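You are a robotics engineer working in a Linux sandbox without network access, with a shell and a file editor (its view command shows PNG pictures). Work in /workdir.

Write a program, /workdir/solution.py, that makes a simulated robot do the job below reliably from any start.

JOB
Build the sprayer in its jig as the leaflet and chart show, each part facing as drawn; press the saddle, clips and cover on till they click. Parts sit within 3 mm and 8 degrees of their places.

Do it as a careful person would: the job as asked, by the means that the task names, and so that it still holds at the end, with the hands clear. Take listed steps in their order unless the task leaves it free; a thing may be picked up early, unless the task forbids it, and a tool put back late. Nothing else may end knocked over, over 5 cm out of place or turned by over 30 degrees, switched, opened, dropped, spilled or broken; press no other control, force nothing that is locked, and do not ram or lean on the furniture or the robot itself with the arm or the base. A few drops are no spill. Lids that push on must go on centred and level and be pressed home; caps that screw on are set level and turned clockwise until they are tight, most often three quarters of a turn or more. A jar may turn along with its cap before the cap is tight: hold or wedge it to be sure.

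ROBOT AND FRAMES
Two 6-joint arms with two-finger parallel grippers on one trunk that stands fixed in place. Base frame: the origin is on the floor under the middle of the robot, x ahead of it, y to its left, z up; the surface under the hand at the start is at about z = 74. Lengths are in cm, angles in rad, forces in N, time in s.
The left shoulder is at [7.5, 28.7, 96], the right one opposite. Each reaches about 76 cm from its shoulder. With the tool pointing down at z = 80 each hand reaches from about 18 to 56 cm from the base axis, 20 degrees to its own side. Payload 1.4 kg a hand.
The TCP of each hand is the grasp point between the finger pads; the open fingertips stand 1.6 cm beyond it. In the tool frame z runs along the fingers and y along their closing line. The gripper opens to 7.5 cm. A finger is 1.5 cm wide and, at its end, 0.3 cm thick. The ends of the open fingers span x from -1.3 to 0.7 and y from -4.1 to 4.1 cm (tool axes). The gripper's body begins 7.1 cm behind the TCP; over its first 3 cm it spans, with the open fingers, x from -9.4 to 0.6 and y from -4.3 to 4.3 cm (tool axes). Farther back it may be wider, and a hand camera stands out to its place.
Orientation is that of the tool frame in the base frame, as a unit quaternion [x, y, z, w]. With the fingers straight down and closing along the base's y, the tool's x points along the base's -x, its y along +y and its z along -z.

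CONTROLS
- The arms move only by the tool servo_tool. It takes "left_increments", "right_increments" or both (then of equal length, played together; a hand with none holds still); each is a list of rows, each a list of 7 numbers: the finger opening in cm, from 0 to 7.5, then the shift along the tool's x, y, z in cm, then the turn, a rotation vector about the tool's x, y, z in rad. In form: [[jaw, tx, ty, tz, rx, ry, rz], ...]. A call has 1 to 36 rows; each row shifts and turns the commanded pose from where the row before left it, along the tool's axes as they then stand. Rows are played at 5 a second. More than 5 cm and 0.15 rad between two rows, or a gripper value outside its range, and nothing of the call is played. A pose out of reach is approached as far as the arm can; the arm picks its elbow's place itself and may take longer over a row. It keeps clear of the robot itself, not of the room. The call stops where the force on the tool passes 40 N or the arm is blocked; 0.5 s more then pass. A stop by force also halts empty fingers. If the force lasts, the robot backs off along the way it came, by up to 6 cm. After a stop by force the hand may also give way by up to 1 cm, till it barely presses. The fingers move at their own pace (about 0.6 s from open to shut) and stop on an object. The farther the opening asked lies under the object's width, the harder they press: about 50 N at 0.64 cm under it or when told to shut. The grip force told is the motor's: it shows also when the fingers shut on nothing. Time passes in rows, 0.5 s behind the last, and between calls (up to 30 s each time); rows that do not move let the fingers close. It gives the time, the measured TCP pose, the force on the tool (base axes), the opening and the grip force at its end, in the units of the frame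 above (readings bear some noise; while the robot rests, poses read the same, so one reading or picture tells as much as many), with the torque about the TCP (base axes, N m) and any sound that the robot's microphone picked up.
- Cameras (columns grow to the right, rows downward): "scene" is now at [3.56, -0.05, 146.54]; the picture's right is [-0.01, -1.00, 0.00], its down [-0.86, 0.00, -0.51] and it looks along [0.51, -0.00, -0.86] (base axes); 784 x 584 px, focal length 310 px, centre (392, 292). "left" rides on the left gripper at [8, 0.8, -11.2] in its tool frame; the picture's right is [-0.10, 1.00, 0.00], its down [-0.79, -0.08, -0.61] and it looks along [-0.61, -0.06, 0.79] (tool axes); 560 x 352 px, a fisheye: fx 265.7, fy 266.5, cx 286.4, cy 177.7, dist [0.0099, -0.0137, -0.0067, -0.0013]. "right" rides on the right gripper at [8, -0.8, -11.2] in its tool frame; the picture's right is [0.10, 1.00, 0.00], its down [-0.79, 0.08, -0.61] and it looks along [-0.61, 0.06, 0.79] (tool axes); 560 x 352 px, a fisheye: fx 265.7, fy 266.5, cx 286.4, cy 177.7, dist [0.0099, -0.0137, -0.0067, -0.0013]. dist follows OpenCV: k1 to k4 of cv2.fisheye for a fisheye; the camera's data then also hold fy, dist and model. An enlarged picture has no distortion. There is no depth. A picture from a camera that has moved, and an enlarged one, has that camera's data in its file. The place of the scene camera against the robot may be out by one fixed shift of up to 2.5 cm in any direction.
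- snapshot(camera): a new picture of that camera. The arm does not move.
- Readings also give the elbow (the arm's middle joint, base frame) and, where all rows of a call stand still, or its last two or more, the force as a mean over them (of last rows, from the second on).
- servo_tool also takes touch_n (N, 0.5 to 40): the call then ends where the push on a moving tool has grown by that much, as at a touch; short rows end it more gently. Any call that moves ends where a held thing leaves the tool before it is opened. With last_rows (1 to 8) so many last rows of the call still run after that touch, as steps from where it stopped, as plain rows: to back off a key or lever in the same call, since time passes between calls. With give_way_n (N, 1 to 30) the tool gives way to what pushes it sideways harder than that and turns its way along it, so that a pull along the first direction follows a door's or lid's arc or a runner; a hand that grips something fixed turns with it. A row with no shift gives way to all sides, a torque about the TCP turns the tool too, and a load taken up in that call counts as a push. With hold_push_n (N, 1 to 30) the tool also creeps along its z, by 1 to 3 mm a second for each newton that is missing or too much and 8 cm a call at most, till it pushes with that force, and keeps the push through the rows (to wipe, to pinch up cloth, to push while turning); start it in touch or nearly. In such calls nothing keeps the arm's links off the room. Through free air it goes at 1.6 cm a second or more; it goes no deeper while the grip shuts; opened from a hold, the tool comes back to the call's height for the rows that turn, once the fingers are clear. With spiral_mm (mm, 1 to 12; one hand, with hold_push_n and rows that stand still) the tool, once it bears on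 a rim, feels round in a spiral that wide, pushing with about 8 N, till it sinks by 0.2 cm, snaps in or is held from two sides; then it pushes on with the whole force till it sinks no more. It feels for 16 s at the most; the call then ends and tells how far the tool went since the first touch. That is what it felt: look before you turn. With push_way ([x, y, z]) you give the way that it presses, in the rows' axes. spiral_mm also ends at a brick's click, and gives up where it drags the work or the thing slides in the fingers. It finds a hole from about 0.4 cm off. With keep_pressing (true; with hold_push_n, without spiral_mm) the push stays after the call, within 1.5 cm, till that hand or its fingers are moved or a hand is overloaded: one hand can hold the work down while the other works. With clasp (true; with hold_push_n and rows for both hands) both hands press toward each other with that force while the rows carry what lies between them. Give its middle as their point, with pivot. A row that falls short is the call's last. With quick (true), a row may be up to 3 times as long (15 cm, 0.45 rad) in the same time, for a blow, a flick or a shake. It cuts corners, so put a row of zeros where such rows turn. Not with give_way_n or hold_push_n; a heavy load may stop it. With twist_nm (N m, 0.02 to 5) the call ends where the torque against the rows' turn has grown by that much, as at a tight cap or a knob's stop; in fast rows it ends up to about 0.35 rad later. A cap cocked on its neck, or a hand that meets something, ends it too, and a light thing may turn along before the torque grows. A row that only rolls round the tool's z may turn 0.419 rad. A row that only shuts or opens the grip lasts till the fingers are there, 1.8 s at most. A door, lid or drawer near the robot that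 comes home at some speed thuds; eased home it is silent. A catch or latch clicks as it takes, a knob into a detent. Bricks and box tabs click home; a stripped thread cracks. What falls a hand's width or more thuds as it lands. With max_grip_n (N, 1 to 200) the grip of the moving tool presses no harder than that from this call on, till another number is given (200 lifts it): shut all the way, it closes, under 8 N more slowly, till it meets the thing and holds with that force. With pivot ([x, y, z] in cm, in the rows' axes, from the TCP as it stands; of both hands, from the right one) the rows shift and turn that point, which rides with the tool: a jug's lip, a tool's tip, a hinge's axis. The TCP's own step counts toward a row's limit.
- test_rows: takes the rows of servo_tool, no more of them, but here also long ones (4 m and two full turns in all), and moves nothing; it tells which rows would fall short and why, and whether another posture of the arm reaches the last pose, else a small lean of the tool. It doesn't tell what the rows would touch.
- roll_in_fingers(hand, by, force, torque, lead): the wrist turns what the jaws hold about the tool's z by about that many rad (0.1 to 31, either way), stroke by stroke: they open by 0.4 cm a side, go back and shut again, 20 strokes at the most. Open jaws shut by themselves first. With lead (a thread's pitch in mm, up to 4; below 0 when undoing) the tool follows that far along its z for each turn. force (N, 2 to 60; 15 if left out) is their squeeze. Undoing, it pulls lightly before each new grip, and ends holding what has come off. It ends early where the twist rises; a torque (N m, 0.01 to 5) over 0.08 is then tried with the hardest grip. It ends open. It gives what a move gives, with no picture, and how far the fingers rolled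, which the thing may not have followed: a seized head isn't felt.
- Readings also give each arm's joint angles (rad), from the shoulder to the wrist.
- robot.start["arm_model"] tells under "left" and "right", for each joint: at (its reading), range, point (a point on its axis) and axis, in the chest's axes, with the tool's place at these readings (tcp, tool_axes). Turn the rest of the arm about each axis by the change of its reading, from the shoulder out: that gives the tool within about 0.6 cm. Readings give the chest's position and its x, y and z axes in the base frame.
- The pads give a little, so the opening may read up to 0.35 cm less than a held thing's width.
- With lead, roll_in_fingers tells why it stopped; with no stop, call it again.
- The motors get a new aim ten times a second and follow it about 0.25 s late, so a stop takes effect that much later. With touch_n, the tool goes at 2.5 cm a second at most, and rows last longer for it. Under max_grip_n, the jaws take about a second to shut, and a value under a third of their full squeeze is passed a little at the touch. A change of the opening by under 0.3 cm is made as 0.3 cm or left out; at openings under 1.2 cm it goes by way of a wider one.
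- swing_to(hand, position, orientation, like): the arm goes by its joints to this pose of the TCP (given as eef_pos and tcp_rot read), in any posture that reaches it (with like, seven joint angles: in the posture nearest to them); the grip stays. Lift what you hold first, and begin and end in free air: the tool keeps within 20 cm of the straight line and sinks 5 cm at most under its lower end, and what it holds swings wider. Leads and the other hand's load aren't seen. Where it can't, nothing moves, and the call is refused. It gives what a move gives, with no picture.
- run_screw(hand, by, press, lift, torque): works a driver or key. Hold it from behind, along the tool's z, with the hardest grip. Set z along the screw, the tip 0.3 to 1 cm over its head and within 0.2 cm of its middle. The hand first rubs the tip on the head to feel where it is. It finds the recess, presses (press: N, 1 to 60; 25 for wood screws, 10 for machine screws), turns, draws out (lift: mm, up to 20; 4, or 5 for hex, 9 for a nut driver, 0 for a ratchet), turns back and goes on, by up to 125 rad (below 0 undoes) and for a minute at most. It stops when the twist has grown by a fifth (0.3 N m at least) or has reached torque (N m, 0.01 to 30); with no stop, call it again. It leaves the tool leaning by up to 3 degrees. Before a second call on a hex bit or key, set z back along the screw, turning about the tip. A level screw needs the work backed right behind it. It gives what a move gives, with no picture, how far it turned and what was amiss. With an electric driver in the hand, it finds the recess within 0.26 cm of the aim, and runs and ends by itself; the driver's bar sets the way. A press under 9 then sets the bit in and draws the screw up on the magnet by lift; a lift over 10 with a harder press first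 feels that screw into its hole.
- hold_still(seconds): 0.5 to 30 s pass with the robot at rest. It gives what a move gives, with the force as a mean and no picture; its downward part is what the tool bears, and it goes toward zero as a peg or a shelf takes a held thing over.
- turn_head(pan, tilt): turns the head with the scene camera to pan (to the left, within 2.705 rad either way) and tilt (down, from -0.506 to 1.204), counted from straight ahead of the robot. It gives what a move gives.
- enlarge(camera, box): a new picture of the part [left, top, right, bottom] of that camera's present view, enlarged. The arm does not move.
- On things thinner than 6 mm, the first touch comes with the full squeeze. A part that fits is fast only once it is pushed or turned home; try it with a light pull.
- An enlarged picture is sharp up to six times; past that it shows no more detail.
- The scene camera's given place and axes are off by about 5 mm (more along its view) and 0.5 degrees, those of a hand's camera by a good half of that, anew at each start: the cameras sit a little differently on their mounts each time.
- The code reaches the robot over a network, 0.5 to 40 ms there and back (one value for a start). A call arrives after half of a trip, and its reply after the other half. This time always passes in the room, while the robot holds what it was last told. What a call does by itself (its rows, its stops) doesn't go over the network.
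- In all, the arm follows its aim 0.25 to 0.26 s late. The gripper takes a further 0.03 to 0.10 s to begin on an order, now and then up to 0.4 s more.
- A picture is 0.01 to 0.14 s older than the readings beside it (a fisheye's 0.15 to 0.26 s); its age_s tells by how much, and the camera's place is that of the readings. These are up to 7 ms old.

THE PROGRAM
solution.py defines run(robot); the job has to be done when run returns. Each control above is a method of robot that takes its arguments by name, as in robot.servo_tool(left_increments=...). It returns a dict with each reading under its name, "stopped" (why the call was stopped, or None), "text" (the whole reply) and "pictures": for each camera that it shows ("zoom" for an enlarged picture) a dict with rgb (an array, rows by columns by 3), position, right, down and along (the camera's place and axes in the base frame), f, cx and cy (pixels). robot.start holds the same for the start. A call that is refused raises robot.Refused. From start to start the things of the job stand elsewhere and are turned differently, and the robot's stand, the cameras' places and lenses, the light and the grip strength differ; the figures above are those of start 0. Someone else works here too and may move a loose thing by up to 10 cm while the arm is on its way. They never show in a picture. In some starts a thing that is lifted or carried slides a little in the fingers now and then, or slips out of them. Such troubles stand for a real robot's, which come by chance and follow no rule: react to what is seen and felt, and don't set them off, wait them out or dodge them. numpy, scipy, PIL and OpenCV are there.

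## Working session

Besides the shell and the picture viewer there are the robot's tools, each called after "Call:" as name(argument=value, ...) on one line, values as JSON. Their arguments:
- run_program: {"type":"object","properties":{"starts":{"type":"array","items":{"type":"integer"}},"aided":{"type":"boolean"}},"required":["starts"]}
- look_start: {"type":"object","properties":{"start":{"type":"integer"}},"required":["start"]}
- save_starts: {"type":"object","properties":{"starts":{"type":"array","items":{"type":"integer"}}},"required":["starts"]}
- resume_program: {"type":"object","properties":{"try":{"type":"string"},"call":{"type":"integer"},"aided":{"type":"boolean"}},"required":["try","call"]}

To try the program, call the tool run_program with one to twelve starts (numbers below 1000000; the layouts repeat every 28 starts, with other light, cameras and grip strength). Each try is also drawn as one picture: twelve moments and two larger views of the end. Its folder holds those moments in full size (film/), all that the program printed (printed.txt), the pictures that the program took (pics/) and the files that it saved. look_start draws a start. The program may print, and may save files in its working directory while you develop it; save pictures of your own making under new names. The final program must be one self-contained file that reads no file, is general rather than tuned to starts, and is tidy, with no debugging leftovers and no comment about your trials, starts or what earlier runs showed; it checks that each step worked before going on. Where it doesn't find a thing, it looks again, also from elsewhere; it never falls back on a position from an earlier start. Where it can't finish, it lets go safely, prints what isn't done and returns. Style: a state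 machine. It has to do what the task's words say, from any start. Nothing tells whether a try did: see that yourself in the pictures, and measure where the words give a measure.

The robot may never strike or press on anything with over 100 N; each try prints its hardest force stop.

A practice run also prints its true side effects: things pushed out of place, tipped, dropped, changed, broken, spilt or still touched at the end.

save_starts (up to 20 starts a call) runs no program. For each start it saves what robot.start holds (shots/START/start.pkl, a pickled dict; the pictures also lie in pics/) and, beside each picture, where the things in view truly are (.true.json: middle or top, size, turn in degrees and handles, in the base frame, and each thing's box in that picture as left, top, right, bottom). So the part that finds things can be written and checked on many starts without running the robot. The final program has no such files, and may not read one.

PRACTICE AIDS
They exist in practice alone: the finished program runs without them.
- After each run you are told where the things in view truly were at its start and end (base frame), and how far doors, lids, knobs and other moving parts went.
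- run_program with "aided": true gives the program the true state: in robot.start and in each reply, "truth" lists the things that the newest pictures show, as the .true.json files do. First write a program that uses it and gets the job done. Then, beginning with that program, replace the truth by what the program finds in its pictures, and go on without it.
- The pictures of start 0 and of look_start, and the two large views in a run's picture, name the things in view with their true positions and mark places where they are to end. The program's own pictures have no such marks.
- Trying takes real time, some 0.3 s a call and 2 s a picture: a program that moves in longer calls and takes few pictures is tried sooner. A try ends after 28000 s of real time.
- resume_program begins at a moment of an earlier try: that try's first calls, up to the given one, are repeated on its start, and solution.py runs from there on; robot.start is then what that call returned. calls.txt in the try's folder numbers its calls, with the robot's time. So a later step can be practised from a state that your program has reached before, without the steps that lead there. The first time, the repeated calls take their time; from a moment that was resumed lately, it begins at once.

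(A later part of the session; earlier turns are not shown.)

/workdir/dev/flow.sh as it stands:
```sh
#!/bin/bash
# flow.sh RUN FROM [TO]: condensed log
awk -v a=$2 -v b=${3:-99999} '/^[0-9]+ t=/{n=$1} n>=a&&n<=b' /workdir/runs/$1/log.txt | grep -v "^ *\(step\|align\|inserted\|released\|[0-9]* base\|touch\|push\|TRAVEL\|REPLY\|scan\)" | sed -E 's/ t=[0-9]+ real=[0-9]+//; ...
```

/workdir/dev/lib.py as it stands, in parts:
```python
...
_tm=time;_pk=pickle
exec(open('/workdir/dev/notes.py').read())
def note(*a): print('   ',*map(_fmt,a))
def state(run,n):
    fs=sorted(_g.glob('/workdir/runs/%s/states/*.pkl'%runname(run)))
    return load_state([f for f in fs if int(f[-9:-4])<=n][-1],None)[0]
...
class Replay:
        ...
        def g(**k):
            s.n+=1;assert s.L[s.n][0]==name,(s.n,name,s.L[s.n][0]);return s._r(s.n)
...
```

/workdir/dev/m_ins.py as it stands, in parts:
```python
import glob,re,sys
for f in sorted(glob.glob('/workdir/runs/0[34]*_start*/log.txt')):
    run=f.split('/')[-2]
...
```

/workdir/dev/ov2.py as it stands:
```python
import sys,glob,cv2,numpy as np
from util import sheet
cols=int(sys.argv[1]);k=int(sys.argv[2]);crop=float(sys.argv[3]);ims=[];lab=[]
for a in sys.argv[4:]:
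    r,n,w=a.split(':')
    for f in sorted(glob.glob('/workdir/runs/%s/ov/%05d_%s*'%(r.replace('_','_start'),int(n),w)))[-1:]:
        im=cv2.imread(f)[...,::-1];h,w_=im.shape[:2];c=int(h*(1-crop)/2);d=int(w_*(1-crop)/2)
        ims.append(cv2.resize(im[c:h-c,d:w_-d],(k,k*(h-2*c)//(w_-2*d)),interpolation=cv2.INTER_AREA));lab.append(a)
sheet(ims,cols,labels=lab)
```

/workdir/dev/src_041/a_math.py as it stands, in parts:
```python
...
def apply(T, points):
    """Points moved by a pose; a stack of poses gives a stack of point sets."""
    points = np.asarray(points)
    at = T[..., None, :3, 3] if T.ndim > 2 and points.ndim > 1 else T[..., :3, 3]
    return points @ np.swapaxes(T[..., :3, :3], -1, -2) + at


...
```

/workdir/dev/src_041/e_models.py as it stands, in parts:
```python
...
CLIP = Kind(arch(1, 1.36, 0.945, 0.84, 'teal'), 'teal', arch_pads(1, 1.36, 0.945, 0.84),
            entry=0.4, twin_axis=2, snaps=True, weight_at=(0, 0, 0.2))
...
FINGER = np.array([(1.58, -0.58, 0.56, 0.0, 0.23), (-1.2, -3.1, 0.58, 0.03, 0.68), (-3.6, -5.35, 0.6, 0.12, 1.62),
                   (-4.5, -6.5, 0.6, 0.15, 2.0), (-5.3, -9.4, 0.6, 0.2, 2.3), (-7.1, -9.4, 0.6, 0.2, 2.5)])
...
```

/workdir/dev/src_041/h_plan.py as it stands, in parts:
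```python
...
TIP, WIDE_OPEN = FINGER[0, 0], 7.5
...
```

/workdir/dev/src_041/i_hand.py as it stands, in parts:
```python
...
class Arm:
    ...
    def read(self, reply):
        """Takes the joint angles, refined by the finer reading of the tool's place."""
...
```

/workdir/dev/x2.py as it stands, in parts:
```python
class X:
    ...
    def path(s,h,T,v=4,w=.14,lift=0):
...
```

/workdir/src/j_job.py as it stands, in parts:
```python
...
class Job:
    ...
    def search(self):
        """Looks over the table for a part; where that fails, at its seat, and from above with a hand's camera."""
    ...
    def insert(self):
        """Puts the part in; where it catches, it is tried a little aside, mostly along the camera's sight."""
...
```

```bash
cd /workdir; awk '/^[0-9]+ t=/{n=$1} n>=640&&n<=700' runs/042_start112/log.txt | grep -v "base" | cut -c1-130 | head -50; cd dev;  python3 ov2.py 3 420 0.6 042_112:657:held 042_112:666:held 042_112:676:held 042_112:686:held 042_112:698:held 042_112:709:held
```

```text
648 t=974 real=1975 grasp motor saddle
    gap 3.31 3.62 F [-0.10 0.10 -0.60]
    651 held 0.58 [-0.24 -0.02 -0.02] [-0.00 -0.00 0.50] n138 s0.9%
651 t=978 real=1986 carry motor saddle
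652 t=983 real=1998 align motor saddle
    653 held 0.78 [-0.014 -0.001 0.023] [0.10 -0.30 -0.10] n144 s1.0%
    align [-0.07 0.04 -1.99] [-0.39 0.53 0.50]
    657 held 0.71 [0.004 0.009 -0.012] [-0.00 -0.10 -0.10] n136 s0.9%
    align [0.03 -0.09 0.27] [-0.39 -0.31 -0.29]
662 t=992 real=2034 insert motor saddle
      step [0.00 -0.05 0.43] [-0.40 0.60 0.90]
      step [0.00 -0.03 0.30] [-1.70 0.20 -0.80]
      push [0.06 0.03 0.19] [-2.00 -0.10 1.90]
    666 held 0.73 [-0.001 0.000 0.003] [-0.00 0.10 0.00] n135 s0.9%
    inserted rise 0.25 [-0.01 0.09 0.48]
      step [-0.02 0.06 0.54] [-0.80 1.00 2.40]
      step [-0.02 0.04 0.46] [-0.70 0.00 2.10]
      step [-0.02 0.03 0.45] [-1.00 1.40 1.40]
      push [-0.06 -0.01 0.39] [-1.20 0.90 2.50]
      push [-0.05 -0.01 0.34] [0.00 1.30 4.40]
    676 held 0.67 [-0.002 -0.007 -0.000] [0.10 -0.10 0.10] n137 s1.0%
    inserted rise 0.25 [0.06 -0.07 0.70]
      step [0.06 -0.02 0.34] [2.40 0.10 1.30]
      step [0.07 -0.02 0.31] [-1.30 0.50 3.00]
      push [0.09 -0.04 0.25] [-0.90 0.70 4.30]
    686 held 0.70 [-0.019 0.004 -0.002] [-0.00 -0.90 -0.10] n137 s0.9%
    inserted rise 0.25 [-0.01 0.00 0.51]
      step [0.03 -0.04 0.29] [-3.20 1.20 3.40]
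      step [0.01 -0.04 0.32] [-0.30 2.20 2.20]
      push [-0.02 -0.06 0.30] [2.80 0.10 2.90]
      push [-0.03 -0.03 0.13] [-3.00 0.10 4.90]
    698 held 0.74 [0.001 0.003 -0.002] [-0.000 0.000 0.000] n130 s0.9%
    inserted rise 0.25 [0.02 0.08 0.47]
      step [0.00 0.01 0.42] [-0.70 0.80 2.50]
      step [0.03 0.01 0.43] [-0.90 0.50 2.00]
      push [0.00 0.00 0.38] [1.70 1.90 4.40]
    709 held 0.74 [-0.003 -0.004 0.004] [0.00 -0.10 0.00] n133 s0.9%
    inserted rise 0.25 [-0.02 0.08 0.46]
      step [-0.08 -0.05 0.57] [-1.00 0.40 0.90]
      step [-0.08 -0.03 0.57] [-1.00 -0.30 1.10]
      push [-0.07 0.02 0.55] [-0.40 1.20 2.90]
      push [-0.07 0.02 0.48] [-2.90 0.50 3.70]
    723 held 0.67 [0.005 0.002 -0.004] [0.10 0.10 -0.00] n136 s0.9%
    inserted rise 0.25 [-0.04 -0.49 0.78]
      step [0.03 -0.03 0.26] [-1.50 -0.40 2.50]
      step [0.11 -0.05 0.32] [0.70 0.10 1.40]
      step [0.12 -0.05 0.33] [1.40 -0.50 1.00]
      push [0.07 -0.04 0.28] [-1.50 -0.50 2.80]
      push [0.08 -0.03 0.22] [-2.30 0.20 4.10]
    738 held 0.72 [0.008 0.000 0.005] [-0.00 0.50 -0.00] n135 s0.9%
```

View /tmp/a.png

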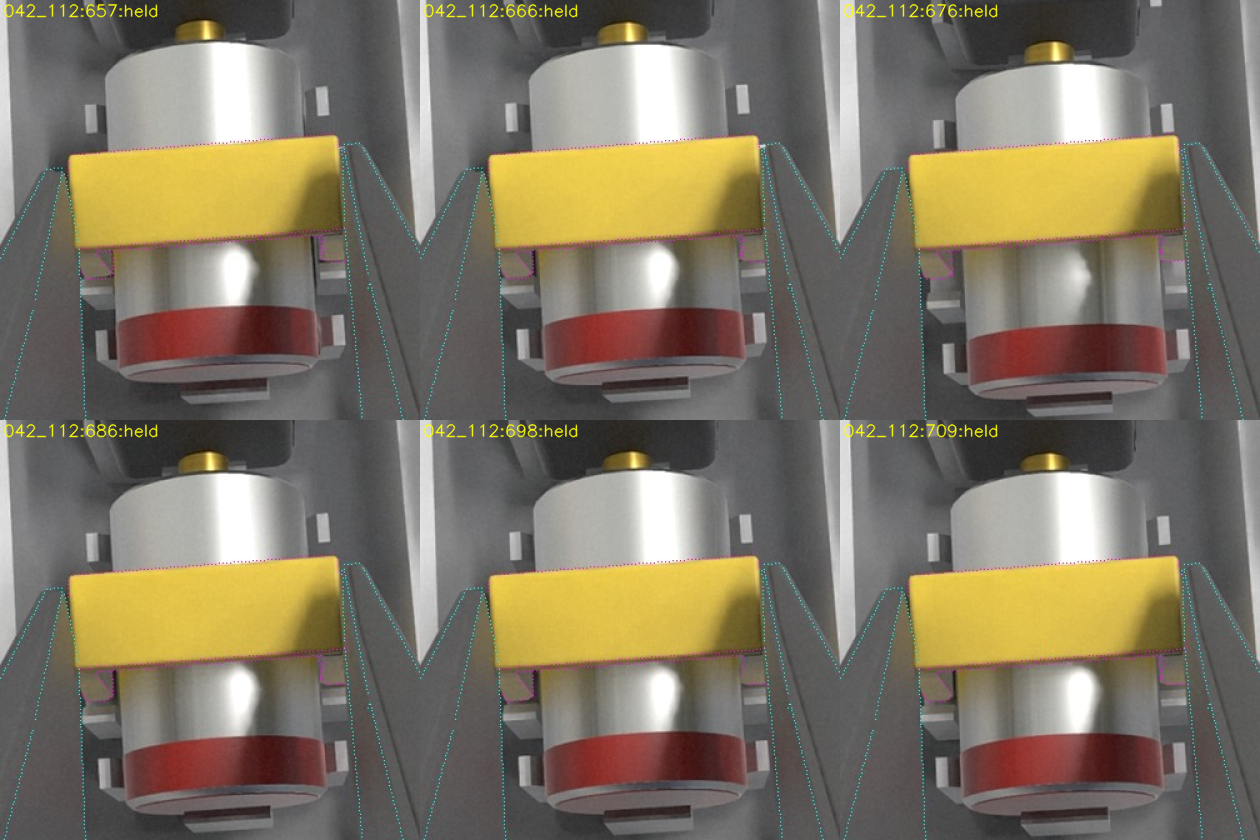

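```bash
cd /workdir; for f in runs/039*/log.txt runs/042*/log.txt; do echo $(echo $f | cut -c6-17) $(awk '/^[0-9]+ t=/{p=$5" "$6; st=$4} p=="motor saddle" && /^    [LR] w/{m=$1" "$2" "$6" "$7" "$8" "$(NF-4)" "$NF; sub(/ +/," ",m); z=$6; t=$7} p=="motor saddle" && /gap/{g=$2} p=="motor saddle" && /inserted rise/ && g!=""{print "|",m,"gap",g,$6; g=""}' $f | tr '\n' ' ' | cut -c1-230); done | grep w3.6
```

```text
039_start63/ | L w3.6 76.02] t38 az60 t53 seat gap 3.36 0.26]
039_start64/ | L w3.6 76.62] t53 az0 t38 seat gap 3.25 0.65] | L w3.6 77.40] t30 az33 t23 seat gap 3.44 0.51] | L w1.2 78.26] t22 az-61 t23 seat gap 1.12 0.13]
039_start66/ | L w3.6 75.94] t45 az46 t45 seat gap 3.30 0.52] | L w3.6 77.44] t23 az29 t23 seat gap 3.49 0.27]
039_start69/ | L w3.6 76.63] t30 az60 t30 seat gap 3.50 0.16]
039_start73/ | L w3.6 76.18] t37 az-121 t53 seat gap 3.36 0.23]
042_start112 | L w3.6 75.85] t45 az51 t45 seat gap 3.31 0.48] | L w3.6 77.12] t38 az-75 t38 seat gap 3.35 0.31]
042_start113 | L w3.6 77.09] t38 az34 t53 seat gap 3.44 0.21]
042_start115 | L w3.6 76.03] t38 az-105 t53 seat gap 3.50 0.22]
042_start117 | L w3.6 76.08] t38 az75 t53 seat gap 3.44 0.07]
042_start118 | L w3.6 76.97] t38 az87 t53 seat gap 3.31 0.28]
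042_start119 | L w3.6 76.17] t38 az59 t53 seat gap 3.30 0.49]
042_start120 | L w3.6 76.62] t53 az0 t38 seat gap 3.30 0.64] | L w3.6 77.33] t22 az30 t23 seat gap 3.56 0.24]
042_start122 | L w3.6 77.00] t37 az29 t53 seat gap 3.54 0.26]
```

```bash
cd /workdir; for r in 113 115 116 122; do awk '/^    [LR] w/{m=$0} /gap [0-9]/ && !/STOPPED/{g=$0} /held [0-9]/{h=$0} /^[0-9]+ t=/{st=$0} /STOPPED/{print FILENAME; print m; print g; print h; print st}' runs/042_start$r/log.txt | cut -c1-150; done; dev/flow.sh 042_start114 640 860 | cut -c1-260 | grep -v "choose\|release\|carry"
```

```text
runs/042_start113/log.txt
    R w2.7 c5.1 [42.29 -4.06 77.25] t38 az-41 r0 sl9.6 -> [47.80 10.24 79.76] t53 az1 r0 sl7.3 seat
    gap 2.35 2.72 F [0.30 -0.10 -0.70]
    642 held 0.80 [0.010 -0.011 -0.015] [0.20 -0.30 0.10] n184 s-0.2%
658 t=975 real=1880 grasp far cell clip
runs/042_start115/log.txt
    R w0.2 c2.4 [34.01 -30.60 78.72] t0 az-85 r0 sl20.5 -> [42.36 -1.41 80.59] t0 az-49 r0 sl3.0 seat
    gap 0.04 0.16 F [-0.20 0.00 -0.60]
    641 held 0.68 [-0.001 -0.000 0.004] [0.000 -0.000 0.000] n120 s0.0%
634 t=965 real=1844 insert control board
runs/042_start115/log.txt
    R w2.7 c4.9 [34.73 -28.56 77.03] t37 az-87 r0 sl19.4 -> [39.92 5.27 79.76] t53 az1 r0 sl15.8 seat
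    gap 2.35 2.72 F [0.40 0.40 1.70]
    867 held 0.68 [0.69 0.01 0.33] [-0.10 0.00 -0.90] n186 s-0.5%
867 t=1305 real=2484 carry near cell clip
runs/042_start116/log.txt
    L w1.9 c7.2 [42.86 57.26 76.23] t6 az103 r0 sl6.8 -> [60.91 -3.22 79.62] t53 az-1 r0 sl3.6 seat
    gap 1.79 1.90 F [1.20 0.80 1.10]
    312 held 0.36 [0.22 0.01 0.17] [0.10 0.00 -0.10] n24 s0.4%
352 t=558 real=1207 pinch brass jet
runs/042_start116/log.txt
    R w2.7 c7.1 [40.61 -34.42 76.97] t37 az78 r0 sl15.7 -> [52.61 14.06 79.76] t53 az-1 r0 sl1.2 seat
    gap 2.34 2.72 F [0.80 -0.80 1.20]
    827 held 0.85 [0.62 0.03 0.33] [-0.40 3.40 -0.10] n188 s0.6%
827 t=1279 real=2573 carry far cell clip
runs/042_start122/log.txt
    L w3.6 c6.7 [47.02 29.26 75.92] t45 az45 r1 sl21.5 -> [56.43 11.08 80.80] t45 az-89 r0 sl3.9 seat
    gap 3.30 3.62 F [0.00 -1.40 0.40]
    875 held 0.80 [-0.27 -0.01 0.07] [0.10 0.00 -0.10] n138 s1.5%
875 t=1269 real=2550 carry motor saddle

642 press far cell clip | press left [54.50 10.29 81.21] t20 az-75 r0 sl2.8
652 check far cell clip | 657 placed0 0.74 [0.002 0.000 0.005] [0.10 -0.30 0.60] n276 | CHECK far cell clip 0.01 0.68
657 accept far cell clip
657 plan near cell clip | R w2.7 c11.2 [37.06 -35.29 76.52] t0 az-16 r0 sl21.1 -> [42.00 -36.00 77.32] t0 az-105 r0 sl16.9 table
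657 approach near cell clip | 660 sight 0.74 [-0.31 0.37 0.03] [-0.20 0.30 0.20]  | 662 sight 0.57 [0.043 0.062 0.007] [-0.20 0.20 -0.00]  | reach [0.040 0.001 0.060] [0.50 0.60 1.30] open 1.80
666 grasp near cell clip | gap 2.62 2.72 F [0.00 0.70 -0.20] | 669 held 0.74 [-0.042 -0.009 -0.068] [-1.10 0.00 2.50] n184
670 put_down near cell clip | 671 held 0.78 [0.003 -0.005 0.001] [-0.00 0.40 0.10] n184 | down [-0.056 0.040 0.033 0.004 0.008 -0.001] [0.80 0.30 0.40]
677 relocate near cell clip | 678 sight 0.74 [0.14 0.25 0.07] [0.00 0.60 0.40] 
678 plan near cell clip | R w2.7 c5.0 [41.87 -36.86 76.86] t37 az73 r0 sl14.6 -> [50.10 10.19 79.65] t53 az1 r0 sl6.1 seat
678 approach near cell clip | 680 sight 0.53 [-0.039 0.076 0.044] [0.10 -0.10 -0.10]  | 682 sight 0.47 [0.036 -0.037 0.020] [-0.10 0.10 0.00]  | reach [0.027 -0.074 0.032] [1.30 0.20 0.30] open 1.80
685 grasp near cell clip | gap 0.00 2.72 F [-0.40 1.10 0.30]
686 let_go near cell clip
689 relocate near cell clip | 690 sight 0.12 [0.57 1.68 -0.09] [-171.70 53.40 0.30] 
690 search near cell clip | survey: jig [56.45 2.70] boards [1, -1] missing []
700 plan near cell clip | R w2.7 c7.1 [43.19 -34.21 76.82] t38 az73 r0 sl15.1 -> [50.10 10.19 79.65] t53 az1 r0 sl6.1 seat
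700 approach near cell clip | 702 sight 0.54 [-0.38 0.37 0.06] [-0.00 0.30 -0.10]  | 704 sight 0.48 [0.026 -0.025 0.013] [-0.20 0.00 -0.10]  | reach [-0.059 -0.024 0.060] [-0.40 -0.60 1.20] open 1.80
707 grasp near cell clip | gap 2.35 2.72 F [-0.50 -0.70 0.30] | 710 held 0.83 [0.59 0.01 0.36] [-0.10 -0.30 -0.00] n179
711 align near cell clip | 712 held 0.43 [0.003 -0.003 -0.016] [0.10 0.80 -0.00] n167 | 718 held 0.44 [0.013 -0.008 -0.023] [-0.20 -0.10 -0.20] n142
721 insert near cell clip | 728 held 0.12 [-0.56 0.07 -0.28] [-0.40 -0.40 0.30] n135
732 check near cell clip | 737 placed0 0.68 [-0.05 -0.07 0.16] [0.50 -20.70 -0.40] n266 | CHECK near cell clip 0.18 20.68
737 mend near cell clip
737 plan near cell clip | L w2.7 c2.8 [50.79 10.13 79.99] t28 az1 r0 sl10.7 -> [51.33 10.22 79.99] t8 az1 r0 sl2.4 seat
737 approach near cell clip | reach [0.14 -0.02 0.02] [-1.70 -0.10 0.30] open 1.80
751 grasp near cell clip | gap 2.55 2.72 F [-0.60 0.00 -1.00] | 754 held 0.78 [0.070 0.001 -0.083] [0.70 1.30 -0.60] n146
755 align near cell clip | 756 held 0.69 [0.005 -0.006 -0.004] [-0.10 -0.20 0.10] n161 | 759 held 0.60 [-0.001 0.005 0.007] [-0.10 -0.10 -0.10] n161
760 insert near cell clip | 762 held 0.67 [-0.007 0.001 0.006] [-0.10 -0.10 0.00] n144
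766 check near cell clip | 771 placed0 0.74 [-0.02 0.02 0.12] [0.20 -0.40 -0.80] n290 | CHECK near cell clip 0.13 0.93
771 press near cell clip | press left [51.46 10.14 81.20] t15 az-105 r0 sl3.3
785 check near cell clip | 790 placed0 0.67 [-0.003 -0.004 0.014] [-0.10 -0.20 -0.80] n278 | CHECK near cell clip 0.01 0.82
790 accept near cell clip
790 plan motor saddle | R w3.6 c15.3 [38.14 -7.41 76.12] t0 az-53 r0 sl9.7 -> [49.00 -5.00 77.12] t0 az135 r0 sl4.5 table
790 approach motor saddle | 793 sight 0.35 [-0.01 0.04 0.13] [0.10 -0.00 0.10]  | 795 sight 0.06 [-0.08 0.12 0.04] [0.10 -0.10 0.10] 
795 look_again motor saddle | 797 sight 0.16 [-0.18 0.07 0.01] [0.10 0.20 0.20] 
797 search motor saddle | survey: jig [56.45 2.70] boards [1, -1] missing []
807 plan motor saddle | L w3.6 c15.5 [38.42 -7.19 76.12] t0 az-53 r0 sl4.1 -> [38.75 -0.25 76.12] t0 az-135 r0 sl8.5 table
807 approach motor saddle | 809 sight 0.69 [0.06 -0.02 0.30] [-0.30 0.40 -0.40]  | 811 sight 0.57 [-0.053 -0.064 0.077] [-0.70 0.60 0.10]  | reach [-0.016 -0.044 0.041] [-0.70 0.10 -0.60] open 1.80
818 grasp motor saddle | gap 3.57 3.62 F [-0.20 1.00 -0.30] | 821 held 0.74 [0.10 -0.05 -0.13] [0.30 -0.50 -2.20] n233
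822 put_down motor saddle | 823 held 0.78 [-0.002 0.003 -0.001] [-0.20 -0.00 -0.10] n232 | down [0.14 -0.09 -0.18 -0.00 -0.00 -0.00] [-2.80 2.10 3.80]
829 relocate motor saddle | 830 sight 0.70 [-0.064 -0.009 0.042] [0.10 -0.00 0.30] 
830 plan motor saddle | L w3.6 c11.1 [38.04 -0.82 76.15] t38 az48 r0 sl4.9 -> [47.66 -5.00 77.04] t53 az0 r0 sl11.6 table
830 approach motor saddle | 832 sight 0.53 [0.043 -0.057 0.072] [-0.10 0.00 -0.10]  | 835 sight 0.30 [0.14 -0.11 0.10] [-0.30 0.10 0.10]  | reach [-0.045 0.041 0.079] [-0.60 0.80 0.50] open 1.80
838 grasp motor saddle | gap 3.50 3.62 F [-0.70 0.60 -0.20] | 841 held 0.53 [-0.10 0.01 -0.19] [1.00 0.30 -1.10] n245
842 put_down motor saddle | 843 held 0.64 [0.015 0.000 -0.003] [-0.00 1.50 -0.10] n225 | down [-0.16 0.11 -0.31 0.00 0.01 -0.00] [-0.70 0.80 1.30]
849 relocate motor saddle | 850 sight 0.63 [0.01 -0.11 0.10] [-0.10 0.80 1.20] 
850 plan motor saddle | L w1.2 c4.0 [49.10 -2.66 78.02] t30 az-89 r0 sl4.2 -> [59.77 9.57 80.23] t30 az1 r0 sl3.2 seat
850 approach motor saddle | 852 sight 0.66 [0.17 -0.02 -0.19] [-0.60 -0.30 -2.00]  | 854 sight 0.74 [-0.005 -0.049 -0.031] [0.20 0.10 -0.10]  | reach [-0.011 0.031 -0.076] [0.60 0.60 0.60] open 1.80
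858 grasp motor saddle | gap 1.16 1.20 F [0.70 0.60 0.60] | 861 held 0.82 [0.027 0.021 -0.064] [-0.10 -0.30 -0.80] n76
```

```bash
cd /workdir; grep -n "^FINGER" -A6 src/e_models.py | head -30; cat > dev/m_arch.py <<'E'
import sys;sys.path.insert(0,'/workdir/dev')
from lib import *
import glob,re
rows=[]
for f in sorted(glob.glob('/workdir/runs/0[34]*_start*/log.txt')):
    run=f.split('/')[-2]
    if run[:3] not in sys.argv[1:]: continue
    L=open(f).read().split('\n')
    for i,l in enumerate(L):
        m=re.match(r'(\d+) t=\d+ real=\d+ grasp (.*(clip|saddle))',l)
        if not m: continue
        job=state(run,int(m[1]))
        job=job[0] if isinstance(job,tuple) else job
        k=job.part.kind;g=job.move.grip
        if job.move.width<2 : continue
        gap=float(L[i+1].split()[1]);h=re.search(r'held \S+ \[(.*?)\]',L[i+2])
        lost=''
        for l2 in L[i+1:i+60]:
            if 'STOPPED' in l2: lost='LOST'
            if re.match(r'\d+ t=\d+ real=\d+ (release|recover|let_go)',l2): break
        ax=1 if k is CLIP else 0;o=1-ax
        tips=apply(g,np.array([(FINGER[0,1],0,TIP),(FINGER[0,2],0,TIP)]))
        s=np.sign(g[o,2]) or 1
        ang=math.degrees(math.atan2(g[o,2]*s,-g[2,2]))
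        rows.append((m[3],round(ang),np.sign(g[2,0]),(tips[:,[o,2]]*(s,1)).round(2).tolist(),gap,h and h[1],lost,run.replace('start',''),'R'*job.move.rough))
for r in sorted(rows,key=lambda r:r[:4]): print(*r)
E
cd dev; python3 m_arch.py 036 039 042 2>&1 | cut -c1-150
```

```text
334:FINGER = np.array([(1.58, -0.58, 0.56, 0.0, 0.23), (-1.2, -3.1, 0.58, 0.03, 0.68), (-3.6, -5.35, 0.6, 0.12, 1.62),
335-                   (-4.5, -6.5, 0.6, 0.15, 2.0), (-5.3, -9.4, 0.6, 0.2, 2.3), (-7.1, -9.4, 0.6, 0.2, 2.5)])
336-
337-
338-def finger_at(z, column):
339-    return np.interp(z, FINGER[::-1, 0], FINGER[::-1, column])
340-
--
378:FINGER_POINTS = finger_points()
379-BODY_POINTS = {side: body_points(side) for side in (1, -1)}
clip 0 -1.0 [[0.23, -0.22], [-0.91, -0.22]] 2.57 -0.15 -0.03 -0.20  042_117 
clip 0 -1.0 [[0.58, 0.38], [-0.56, 0.38]] 2.4 0.34 -0.03 0.06  039_66 
clip 0 -1.0 [[0.58, 0.38], [-0.56, 0.38]] 2.4 0.038 -0.051 -0.063  042_122 
clip 0 1.0 [[-0.58, -0.22], [0.56, -0.22]] 2.54 -0.02 -0.04 -0.13  039_69 
clip 0 1.0 [[-0.58, -0.22], [0.56, -0.22]] 2.59 0.11 -0.05 -0.08  039_73 
clip 0 1.0 [[-0.58, 0.38], [0.56, 0.38]] 2.42 -0.04 0.00 -0.10  036_98 
clip 0 1.0 [[-0.23, -0.22], [0.91, -0.22]] 2.6 -0.04 -0.03 -0.12  039_63 
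clip 0 1.0 [[-0.23, -0.22], [0.91, -0.22]] 2.62 -0.12 -0.05 -0.26  039_73 
clip 0 1.0 [[-0.23, -0.22], [0.91, -0.22]] 2.43 0.22 -0.03 0.21  042_119 
clip 7 -1.0 [[0.59, -0.07], [-0.54, -0.22]] 2.56 0.032 -0.029 -0.020  036_55 
clip 7 -1.0 [[0.59, -0.07], [-0.54, -0.22]] 2.57 0.00 -0.03 -0.12  039_64 
clip 7 -1.0 [[0.59, -0.07], [-0.54, -0.22]] 2.54 0.14 -0.03 -0.06  039_69 
clip 7 -1.0 [[0.59, -0.07], [-0.54, -0.22]] 2.51 0.071 -0.034 -0.064  042_120 
clip 7 -1.0 [[0.59, -0.07], [-0.54, -0.22]] 2.52 0.013 -0.004 -0.089  042_121 
clip 8 -1.0 [[0.59, -0.07], [-0.54, -0.22]] 2.55 0.070 0.001 -0.083  042_114 
clip 15 -1.0 [[0.58, 0.07], [-0.52, -0.23]] 2.49 0.10 0.01 0.19  042_115 
clip 22 -1.0 [[0.15, 0.24], [-0.9, -0.2]] 2.41 0.18 -0.03 0.21  036_55 
clip 22 -1.0 [[0.55, 0.19], [-0.5, -0.25]] 2.53 0.055 0.012 0.029  039_71 
clip 22 -1.0 [[0.55, 0.19], [-0.5, -0.25]] 3.55 None  039_81 
clip 22 -1.0 [[0.95, 0.13], [-0.1, -0.3]] 2.52 0.05 -0.03 -0.13  042_114 
clip 30 -1.0 [[0.91, 0.29], [-0.08, -0.28]] 2.55 -0.10 -0.01 -0.08  036_100 
clip 30 -1.0 [[0.91, 0.29], [-0.08, -0.28]] 2.58 -0.16 -0.02 -0.07  036_51 
clip 38 1.0 [[-0.87, -0.4], [0.04, 0.3]] 2.38 -0.24 0.01 0.08  036_55 
clip 38 1.0 [[-0.87, -0.4], [0.04, 0.3]] 2.35 -0.18 0.01 0.17  042_115 
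clip 38 1.0 [[-0.59, -0.18], [0.31, 0.51]] 2.39 -0.45 0.01 -0.34  036_51 
clip 38 1.0 [[-0.43, 0.19], [0.47, 0.88]] 2.38 -0.14 0.00 -0.05  036_100 
clip 45 1.0 [[-0.56, -0.26], [0.24, 0.55]] 2.37 0.01 -0.01 0.19  039_71 
clip 45 1.0 [[-0.03, -0.29], [0.77, 0.51]] 2.57 -0.02 0.07 0.10  039_64 
clip 45 1.0 [[-0.03, -0.29], [0.77, 0.51]] 2.64 0.22 -0.03 0.15  042_120 
clip 52 -1.0 [[0.03, 0.71], [-0.66, -0.2]] 2.35 0.56 0.02 0.35  036_100 
clip 52 -1.0 [[0.03, 0.71], [-0.66, -0.2]] 2.39 0.55 0.01 0.18  036_51 
clip 52 -1.0 [[0.03, 0.71], [-0.66, -0.2]] 2.45 0.40 -0.06 0.06  036_55 
clip 52 -1.0 [[0.03, 0.71], [-0.66, -0.2]] 2.51 0.06 -0.01 -0.10  036_98 
clip 52 -1.0 [[0.03, 0.71], [-0.66, -0.2]] 2.35 None  039_63 
clip 52 -1.0 [[0.03, 0.71], [-0.66, -0.2]] 2.37 0.34 -0.00 0.25  039_66 
clip 52 -1.0 [[0.03, 0.71], [-0.66, -0.2]] 2.34 0.64 -0.00 0.37  039_66 
clip 52 -1.0 [[0.03, 0.71], [-0.66, -0.2]] 2.57 -0.08 0.05 -0.23  039_67 
clip 52 -1.0 [[0.03, 0.71], [-0.66, -0.2]] 2.36 0.61 -0.00 0.32  039_69 
clip 52 -1.0 [[0.03, 0.71], [-0.66, -0.2]] 0.0 None  039_71 
clip 52 -1.0 [[0.03, 0.71], [-0.66, -0.2]] 2.39 0.55 0.00 0.24  039_71 
clip 52 -1.0 [[0.03, 0.71], [-0.66, -0.2]] 2.54 -0.00 0.02 -0.09  039_73 
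clip 52 -1.0 [[0.03, 0.71], [-0.66, -0.2]] 2.34 0.29 0.04 0.18  039_76 
clip 52 -1.0 [[0.03, 0.71], [-0.66, -0.2]] 2.39 0.47 0.01 0.18  039_81 
clip 52 -1.0 [[0.03, 0.71], [-0.66, -0.2]] 2.36 0.53 0.03 0.27  039_81 
clip 52 -1.0 [[0.03, 0.71], [-0.66, -0.2]] 2.35 None LOST 042_113 
clip 52 -1.0 [[0.03, 0.71], [-0.66, -0.2]] 2.4 0.53 0.02 0.16  042_113 
clip 52 -1.0 [[0.03, 0.71], [-0.66, -0.2]] 2.36 0.72 0.06 0.31  042_113 
clip 52 -1.0 [[0.03, 0.71], [-0.66, -0.2]] 2.35 0.69 0.01 0.33 LOST 042_115 
clip 52 -1.0 [[0.03, 0.71], [-0.66, -0.2]] 2.34 0.62 0.03 0.33 LOST 042_116 
clip 52 -1.0 [[0.03, 0.71], [-0.66, -0.2]] 2.34 0.43 -0.00 0.25  042_117 
clip 52 -1.0 [[0.03, 0.71], [-0.66, -0.2]] 2.34 None  042_118 
clip 52 -1.0 [[0.03, 0.71], [-0.66, -0.2]] 2.38 0.56 -0.05 0.32  042_118 
clip 52 -1.0 [[0.03, 0.71], [-0.66, -0.2]] 2.37 0.53 -0.01 0.25  042_119 
clip 52 -1.0 [[0.03, 0.71], [-0.66, -0.2]] 2.33 0.53 0.02 0.30  042_122 
clip 52 -1.0 [[0.03, 0.71], [-0.66, -0.2]] 2.35 0.67 0.04 0.39  042_122 
clip 52 -1.0 [[0.19, 0.59], [-0.5, -0.32]] 2.5 0.12 0.00 0.07  036_48 
clip 52 -1.0 [[0.19, 0.59], [-0.5, -0.32]] 2.6 0.00 0.06 -0.19  039_64 
clip 52 -1.0 [[0.19, 0.59], [-0.5, -0.32]] 2.52 0.13 -0.02 -0.07  039_76 
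clip 52 -1.0 [[0.19, 0.59], [-0.5, -0.32]] 2.42 0.49 -0.03 0.14  042_116 
clip 52 -1.0 [[0.19, 0.59], [-0.5, -0.32]] 2.57 -0.05 0.02 -0.15  042_120 
clip 52 -1.0 [[0.35, 0.46], [-0.35, -0.44]] 2.63 -0.11 0.00 -0.15  039_69 
clip 52 -1.0 [[0.35, 0.46], [-0.35, -0.44]] 2.56 0.071 0.013 -0.038  042_112 
clip 52 -1.0 [[0.4, 0.86], [-0.29, -0.04]] 2.44 0.18 -0.02 0.06  042_123 
clip 52 -1.0 [[0.56, 0.74], [-0.13, -0.16]] 2.56 -0.17 0.02 -0.17  042_121 
clip 53 -1.0 [[0.03, 0.71], [-0.66, -0.2]] 2.5 0.14 0.02 -0.17  039_67 
clip 53 -1.0 [[0.03, 0.71], [-0.66, -0.2]] 2.52 0.072 -0.006 -0.057  042_112 
clip 53 -1.0 [[0.03, 0.71], [-0.66, -0.2]] 2.49 0.12 0.03 -0.06  042_115 
clip 53 -1.0 [[0.03, 0.71], [-0.66, -0.2]] 2.52 0.05 0.02 -0.16  042_123 
clip 53 -1.0 [[0.19, 0.59], [-0.5, -0.32]] 2.54 0.03 -0.01 -0.14  036_48 
clip 53 -1.0 [[0.19, 0.59], [-0.5, -0.32]] 0.0 None  042_114 
clip 53 -1.0 [[0.19, 0.59], [-0.5, -0.32]] 2.35 0.59 0.01 0.36  042_114 
clip 53 -1.0 [[0.19, 0.59], [-0.5, -0.32]] 2.42 0.44 -0.01 0.16  042_116 
clip 53 -1.0 [[0.35, 0.46], [-0.35, -0.44]] 2.64 -0.09 0.00 -0.12  036_98 
clip 53 1.0 [[-0.52, -0.33], [0.18, 0.57]] 2.37 None  039_63 
clip 53 1.0 [[-0.52, -0.33], [0.18, 0.57]] 2.48 -0.28 0.02 -0.02  042_114 
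clip 53 1.0 [[-0.52, -0.33], [0.18, 0.57]] 2.54 -0.20 0.01 -0.07  042_117 
clip 53 1.0 [[-0.52, -0.33], [0.18, 0.57]] 2.49 -0.22 -0.05 -0.06  042_119 
clip 53 1.0 [[-0.52, -0.33], [0.18, 0.57]] 2.56 -0.087 -0.020 -0.086  042_121 
clip 60 -1.0 [[-0.04, 0.29], [-0.61, -0.7]] 2.64 -0.15 0.03 -0.31  039_73 
clip 82 -1.0 [[0.21, 0.2], [0.06, -0.93]] 2.64 -0.17 0.04 -0.24  042_123 
clip 82 1.0 [[-0.09, -0.57], [0.05, 0.56]] 2.64 0.07 -0.03 0.14  036_48 
clip 82 1.0 [[-0.09, -0.57], [0.05, 0.56]] 2.63 0.062 0.057 -0.045  039_76 
clip 90 -1.0 [[-0.34, 0.58], [-0.34, -0.56]] 2.62 -0.042 -0.009 -0.068  042_114 
clip 90 -1.0 [[0.06, 0.58], [0.06, -0.56]] 2.66 -0.35 -0.03 -0.14  039_66 
clip 90 -1.0 [[0.06, 0.58], [0.06, -0.56]] 2.62 0.25 -0.01 0.16  039_66 
clip 90 -1.0 [[0.06, 0.58], [0.06, -0.56]] 2.65 -0.18 0.03 -0.17  039_67 
clip 90 -1.0 [[0.06, 0.58], [0.06, -0.56]] 2.63 -0.19 0.05 -0.21  039_81 
clip 90 -1.0 [[0.06, 0.58], [0.06, -0.56]] 2.66 -0.27 -0.01 -0.24  042_112 
clip 90 -1.0 [[0.06, 0.58], [0.06, -0.56]] 2.64 -0.12 0.06 -0.15  042_116 
clip 90 -1.0 [[0.06, 0.58], [0.06, -0.56]] 2.64 -0.063 0.036 -0.045  042_122 
clip 90 -1.0 [[0.06, 0.58], [0.06, -0.56]] 2.66 -0.54 -0.02 -0.35  042_122 
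clip 90 -1.0 [[0.06, 0.58], [0.06, -0.56]] 2.64 -0.15 -0.00 -0.12  042_123 
clip 90 1.0 [[0.06, -0.23], [0.06, 0.91]] 2.63 0.077 -0.016 0.011  036_51 
clip 90 1.0 [[0.06, -0.23], [0.06, 0.91]] 2.66 0.22 -0.08 -0.12  036_55 
clip 90 1.0 [[0.06, -0.23], [0.06, 0.91]] 2.66 0.04 0.03 -0.11  036_98 
clip 90 1.0 [[0.06, -0.23], [0.06, 0.91]] 2.65 -0.05 -0.01 -0.16  039_63 
clip 90 1.0 [[0.06, -0.23], [0.06, 0.91]] 2.66 -0.02 0.04 -0.12  039_69 
clip 90 1.0 [[0.06, -0.23], [0.06, 0.91]] 2.62 0.09 -0.02 0.02  039_71 
clip 90 1.0 [[0.06, -0.23], [0.06, 0.91]] 2.66 -0.010 -0.011 -0.037  039_73 
clip 90 1.0 [[0.06, -0.23], [0.06, 0.91]] 2.65 0.033 -0.015 0.035  042_113 
clip 90 1.0 [[0.06, -0.23], [0.06, 0.91]] 2.63 0.006 -0.002 -0.048  042_113 
clip 90 1.0 [[0.06, -0.23], [0.06, 0.91]] 2.65 0.19 -0.02 0.06  042_117 
clip 90 1.0 [[0.06, -0.23], [0.06, 0.91]] 2.56 0.004 0.014 0.081  042_118 
clip 90 1.0 [[0.06, -0.23], [0.06, 0.91]] 2.66 0.10 -0.08 0.06  042_118 
clip 90 1.0 [[0.06, -0.23], [0.06, 0.91]] 2.61 -0.16 0.03 -0.15  042_119 
clip 91 -1.0 [[0.3, 0.01], [-0.48, -0.05]] 1.62 -0.04 0.09 -0.18  042_118 R
clip 98 -1.0 [[-0.12, 0.57], [0.03, -0.56]] 2.64 -0.089 0.069 0.027  036_100 
clip 98 -1.0 [[-0.12, 0.57], [0.03, -0.56]] 2.64 -0.043 -0.018 -0.013  042_116 
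clip 105 -1.0 [[-0.28, 0.52], [0.01, -0.58]] 0.0 None  039_69 
clip 105 -1.0 [[-0.28, 0.52], [0.01, -0.58]] 2.65 -0.23 -0.01 -0.14  039_81 
clip 105 -1.0 [[-0.28, 0.52], [0.01, -0.58]] 2.64 0.050 0.036 0.034  042_115 
clip 105 1.0 [[0.12, -0.21], [-0.17, 0.9]] 2.66 0.05 0.03 -0.11  036_48 
clip 105 1.0 [[0.12, -0.21], [-0.17, 0.9]] 2.63 -0.080 0.027 0.025  039_76 
clip 113 1.0 [[0.12, 0.18], [-0.31, 1.23]] 2.66 -0.012 0.004 -0.062  042_115 
clip 120 -1.0 [[-0.36, 0.06], [0.21, -0.93]] 2.63 -0.25 -0.03 -0.09  039_69 
clip 128 -1.0 [[-0.83, 0.54], [-0.13, -0.37]] 2.64 0.08 0.01 0.16  039_64 
clip 128 -1.0 [[-0.35, 0.9], [0.34, -0.0]] 2.59 0.27 0.01 0.14  039_65 
clip 128 -1.0 [[-0.35, 0.9], [0.34, -0.0]] 2.63 -0.08 0.04 -0.15  042_121 
clip 135 -1.0 [[-0.66, 0.16], [0.14, -0.65]] 2.64 -0.66 -0.01 -0.32  039_67 
clip 135 -1.0 [[-0.66, 0.16], [0.14, -0.65]] 2.64 0.16 0.02 0.04  042_120 
clip 135 -1.0 [[-0.42, -0.09], [0.39, -0.9]] 2.64 -0.002 0.009 0.047  042_123 
clip 135 1.0 [[0.3, -0.52], [-0.51, 0.28]] 2.65 -0.11 -0.01 -0.07  042_116 
clip 143 -1.0 [[-0.95, 0.68], [-0.03, 0.04]] 2.65 -0.32 -0.00 0.32  039_81 R
saddle 7 1.0 [[-0.18, -0.41], [0.95, -0.26]] 3.47 0.020 -0.001 -0.034  036_98 
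saddle 22 1.0 [[-0.03, -0.53], [1.03, -0.1]] 3.44 -0.001 0.008 0.078  039_64 
saddle 22 1.0 [[-0.03, -0.53], [1.03, -0.1]] 3.49 -0.088 -0.016 -0.028  039_66 
saddle 22 1.0 [[-0.03, -0.53], [1.03, -0.1]] 3.56 0.01 -0.05 -0.18  042_120 
saddle 30 1.0 [[0.33, -0.34], [1.32, 0.23]] 3.5 0.05 -0.04 -0.11  039_69 
saddle 37 1.0 [[-0.52, 0.29], [0.39, 0.99]] 3.3 -0.34 -0.00 -0.10  042_120 
saddle 37 1.0 [[0.4, 0.24], [1.31, 0.94]] 3.35 0.058 -0.004 -0.013  042_112 
saddle 38 1.0 [[-0.67, -0.08], [0.23, 0.62]] 3.29 -0.42 0.01 -0.01  036_100 
saddle 38 1.0 [[-0.67, -0.08], [0.23, 0.62]] 3.28 -0.13 -0.02 0.18  039_81 
saddle 38 1.0 [[-0.55, -0.24], [0.35, 0.46]] 3.32 -0.17 0.02 0.18  036_48 
saddle 38 1.0 [[-0.52, 0.29], [0.39, 0.99]] 3.25 -0.29 -0.00 0.02  039_64 
saddle 38 1.0 [[-0.43, -0.39], [0.48, 0.3]] 3.38 -0.17 0.05 0.01  042_121 
saddle 45 1.0 [[-0.79, -0.03], [0.02, 0.78]] 3.31 -0.41 0.00 -0.22  036_51 
saddle 45 1.0 [[-0.79, -0.03], [0.02, 0.78]] 3.28 -0.02 -0.01 0.13  039_76 
saddle 45 1.0 [[-0.65, -0.17], [0.16, 0.63]] 3.29 -0.22 -0.00 0.13 LOST 036_51 
saddle 45 1.0 [[-0.54, 0.22], [0.26, 1.02]] 3.3 -0.16 0.01 0.05  036_98 
saddle 45 1.0 [[-0.54, 0.22], [0.26, 1.02]] 3.3 -0.23 -0.03 0.00  039_66 
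saddle 45 1.0 [[-0.54, 0.22], [0.26, 1.02]] 3.31 -0.24 -0.02 -0.02  042_112 
saddle 45 1.0 [[-0.54, 0.22], [0.26, 1.02]] 3.3 -0.27 -0.01 0.07 LOST 042_122 
saddle 45 1.0 [[-0.4, 0.08], [0.41, 0.88]] 3.33 -0.14 0.03 -0.08  042_116 
saddle 45 1.0 [[-0.26, -0.07], [0.55, 0.74]] 3.39 0.032 0.006 -0.025  039_67 
saddle 45 1.0 [[-0.26, -0.07], [0.55, 0.74]] 3.38 0.009 0.013 -0.076  042_123 
saddle 52 -1.0 [[0.27, 0.53], [-0.43, -0.38]] 3.31 None  039_69 
saddle 52 -1.0 [[0.27, 0.53], [-0.43, -0.38]] 3.39 0.29 0.01 0.08  039_71 
saddle 52 -1.0 [[0.27, 0.53], [-0.43, -0.38]] 3.44 0.12 -0.03 -0.05  042_113 
saddle 52 -1.0 [[0.43, 0.4], [-0.27, -0.5]] 3.54 -0.08 -0.01 -0.18  042_122 
saddle 53 -1.0 [[0.11, 0.65], [-0.59, -0.26]] 3.31 0.70 -0.02 0.35  042_118 
saddle 53 -1.0 [[0.11, 0.65], [-0.59, -0.26]] 3.3 0.71 -0.03 0.38  042_119 
saddle 53 -1.0 [[0.27, 0.53], [-0.43, -0.38]] 3.46 0.05 -0.03 -0.11  036_55 
saddle 53 -1.0 [[0.27, 0.53], [-0.43, -0.38]] 3.36 0.36 -0.02 0.16  039_63 
saddle 53 -1.0 [[0.27, 0.53], [-0.43, -0.38]] 3.36 0.70 -0.00 0.35  039_73 
saddle 53 -1.0 [[0.27, 0.53], [-0.43, -0.38]] 3.5 -0.10 0.01 -0.19  042_114 
saddle 53 -1.0 [[0.27, 0.53], [-0.43, -0.38]] 3.5 0.02 -0.04 -0.25  042_115 
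saddle 53 -1.0 [[0.27, 0.53], [-0.43, -0.38]] 3.44 0.015 -0.009 -0.018  042_117 
saddle 74 1.0 [[-0.43, -0.28], [0.34, -0.01]] 0.14 -0.20 0.16 -0.27  036_48 R
saddle 80 1.0 [[-0.43, -0.18], [0.34, -0.01]] 0.16 0.07 0.67 0.09  039_66 R
saddle 80 1.0 [[-0.43, -0.18], [0.34, -0.01]] 0.18 0.02 0.78 0.00  042_122 R
saddle 82 1.0 [[-0.07, -0.22], [0.08, 0.91]] 3.49 0.019 -0.029 -0.015  039_63 
saddle 82 1.0 [[-0.07, -0.22], [0.08, 0.91]] 3.51 -0.06 -0.02 -0.18  042_119 
saddle 90 -1.0 [[0.06, 0.58], [0.06, -0.56]] 3.48 0.12 -0.03 -0.03  039_67 
saddle 90 -1.0 [[0.06, 0.58], [0.06, -0.56]] 3.45 0.14 -0.05 0.02  042_122 
saddle 90 -1.0 [[0.06, 0.58], [0.06, -0.56]] 3.54 -0.024 -0.029 -0.051  042_123 
saddle 90 -1.0 [[0.36, 0.01], [0.24, -0.02]] 0.86 None LOST 042_118 R
saddle 90 -1.0 [[0.45, 0.02], [0.45, -0.02]] 0.18 0.07 0.78 0.04  042_118 R
saddle 90 1.0 [[-0.57, -0.0], [0.27, -0.0]] 0.14 0.10 -0.53 0.11  039_65 R
saddle 90 1.0 [[-0.57, -0.0], [0.27, -0.0]] 1.94 -0.33 -0.01 -0.15  042_121 R
saddle 90 1.0 [[0.06, -0.23], [0.06, 0.91]] 3.55 0.05 -0.04 -0.14  039_69 
saddle 90 1.0 [[0.06, -0.23], [0.06, 0.91]] 3.56 -0.09 -0.02 -0.21  039_81 
saddle 90 1.0 [[0.06, -0.23], [0.06, 0.91]] 3.58 0.23 -0.01 -0.08  042_113 
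saddle 90 1.0 [[0.06, -0.23], [0.06, 0.91]] 3.57 0.10 -0.05 -0.13  042_114 
saddle 91 1.0 [[0.36, -0.06], [0.24, 0.05]] 1.94 0.10 -0.04 -0.25  042_118 R
saddle 98 -1.0 [[0.01, 0.94], [0.16, -0.19]] 3.48 -0.076 -0.021 0.007  042_116 
saddle 98 1.0 [[-0.04, -0.24], [-0.18, 0.89]] 3.54 -0.05 -0.02 -0.17  042_115 
saddle 98 1.0 [[0.25, -0.9], [0.1, 0.23]] 3.56 0.00 0.01 -0.16  042_118 
saddle 105 1.0 [[0.08, -0.22], [-0.22, 0.88]] 3.56 0.12 -0.01 -0.06  042_117 
saddle 113 -1.0 [[-0.3, 0.5], [0.14, -0.55]] 3.57 -0.084 0.059 0.006  039_71 
saddle 113 -1.0 [[-0.3, 0.5], [0.14, -0.55]] 3.58 -0.10 0.00 -0.00  039_73 
saddle 120 1.0 [[-0.03, 0.52], [-0.6, 1.51]] 3.46 -0.042 -0.008 0.025  036_55 
saddle 150 -1.0 [[-0.56, 0.19], [0.43, -0.38]] 3.56 0.038 -0.046 -0.040  042_122 
```

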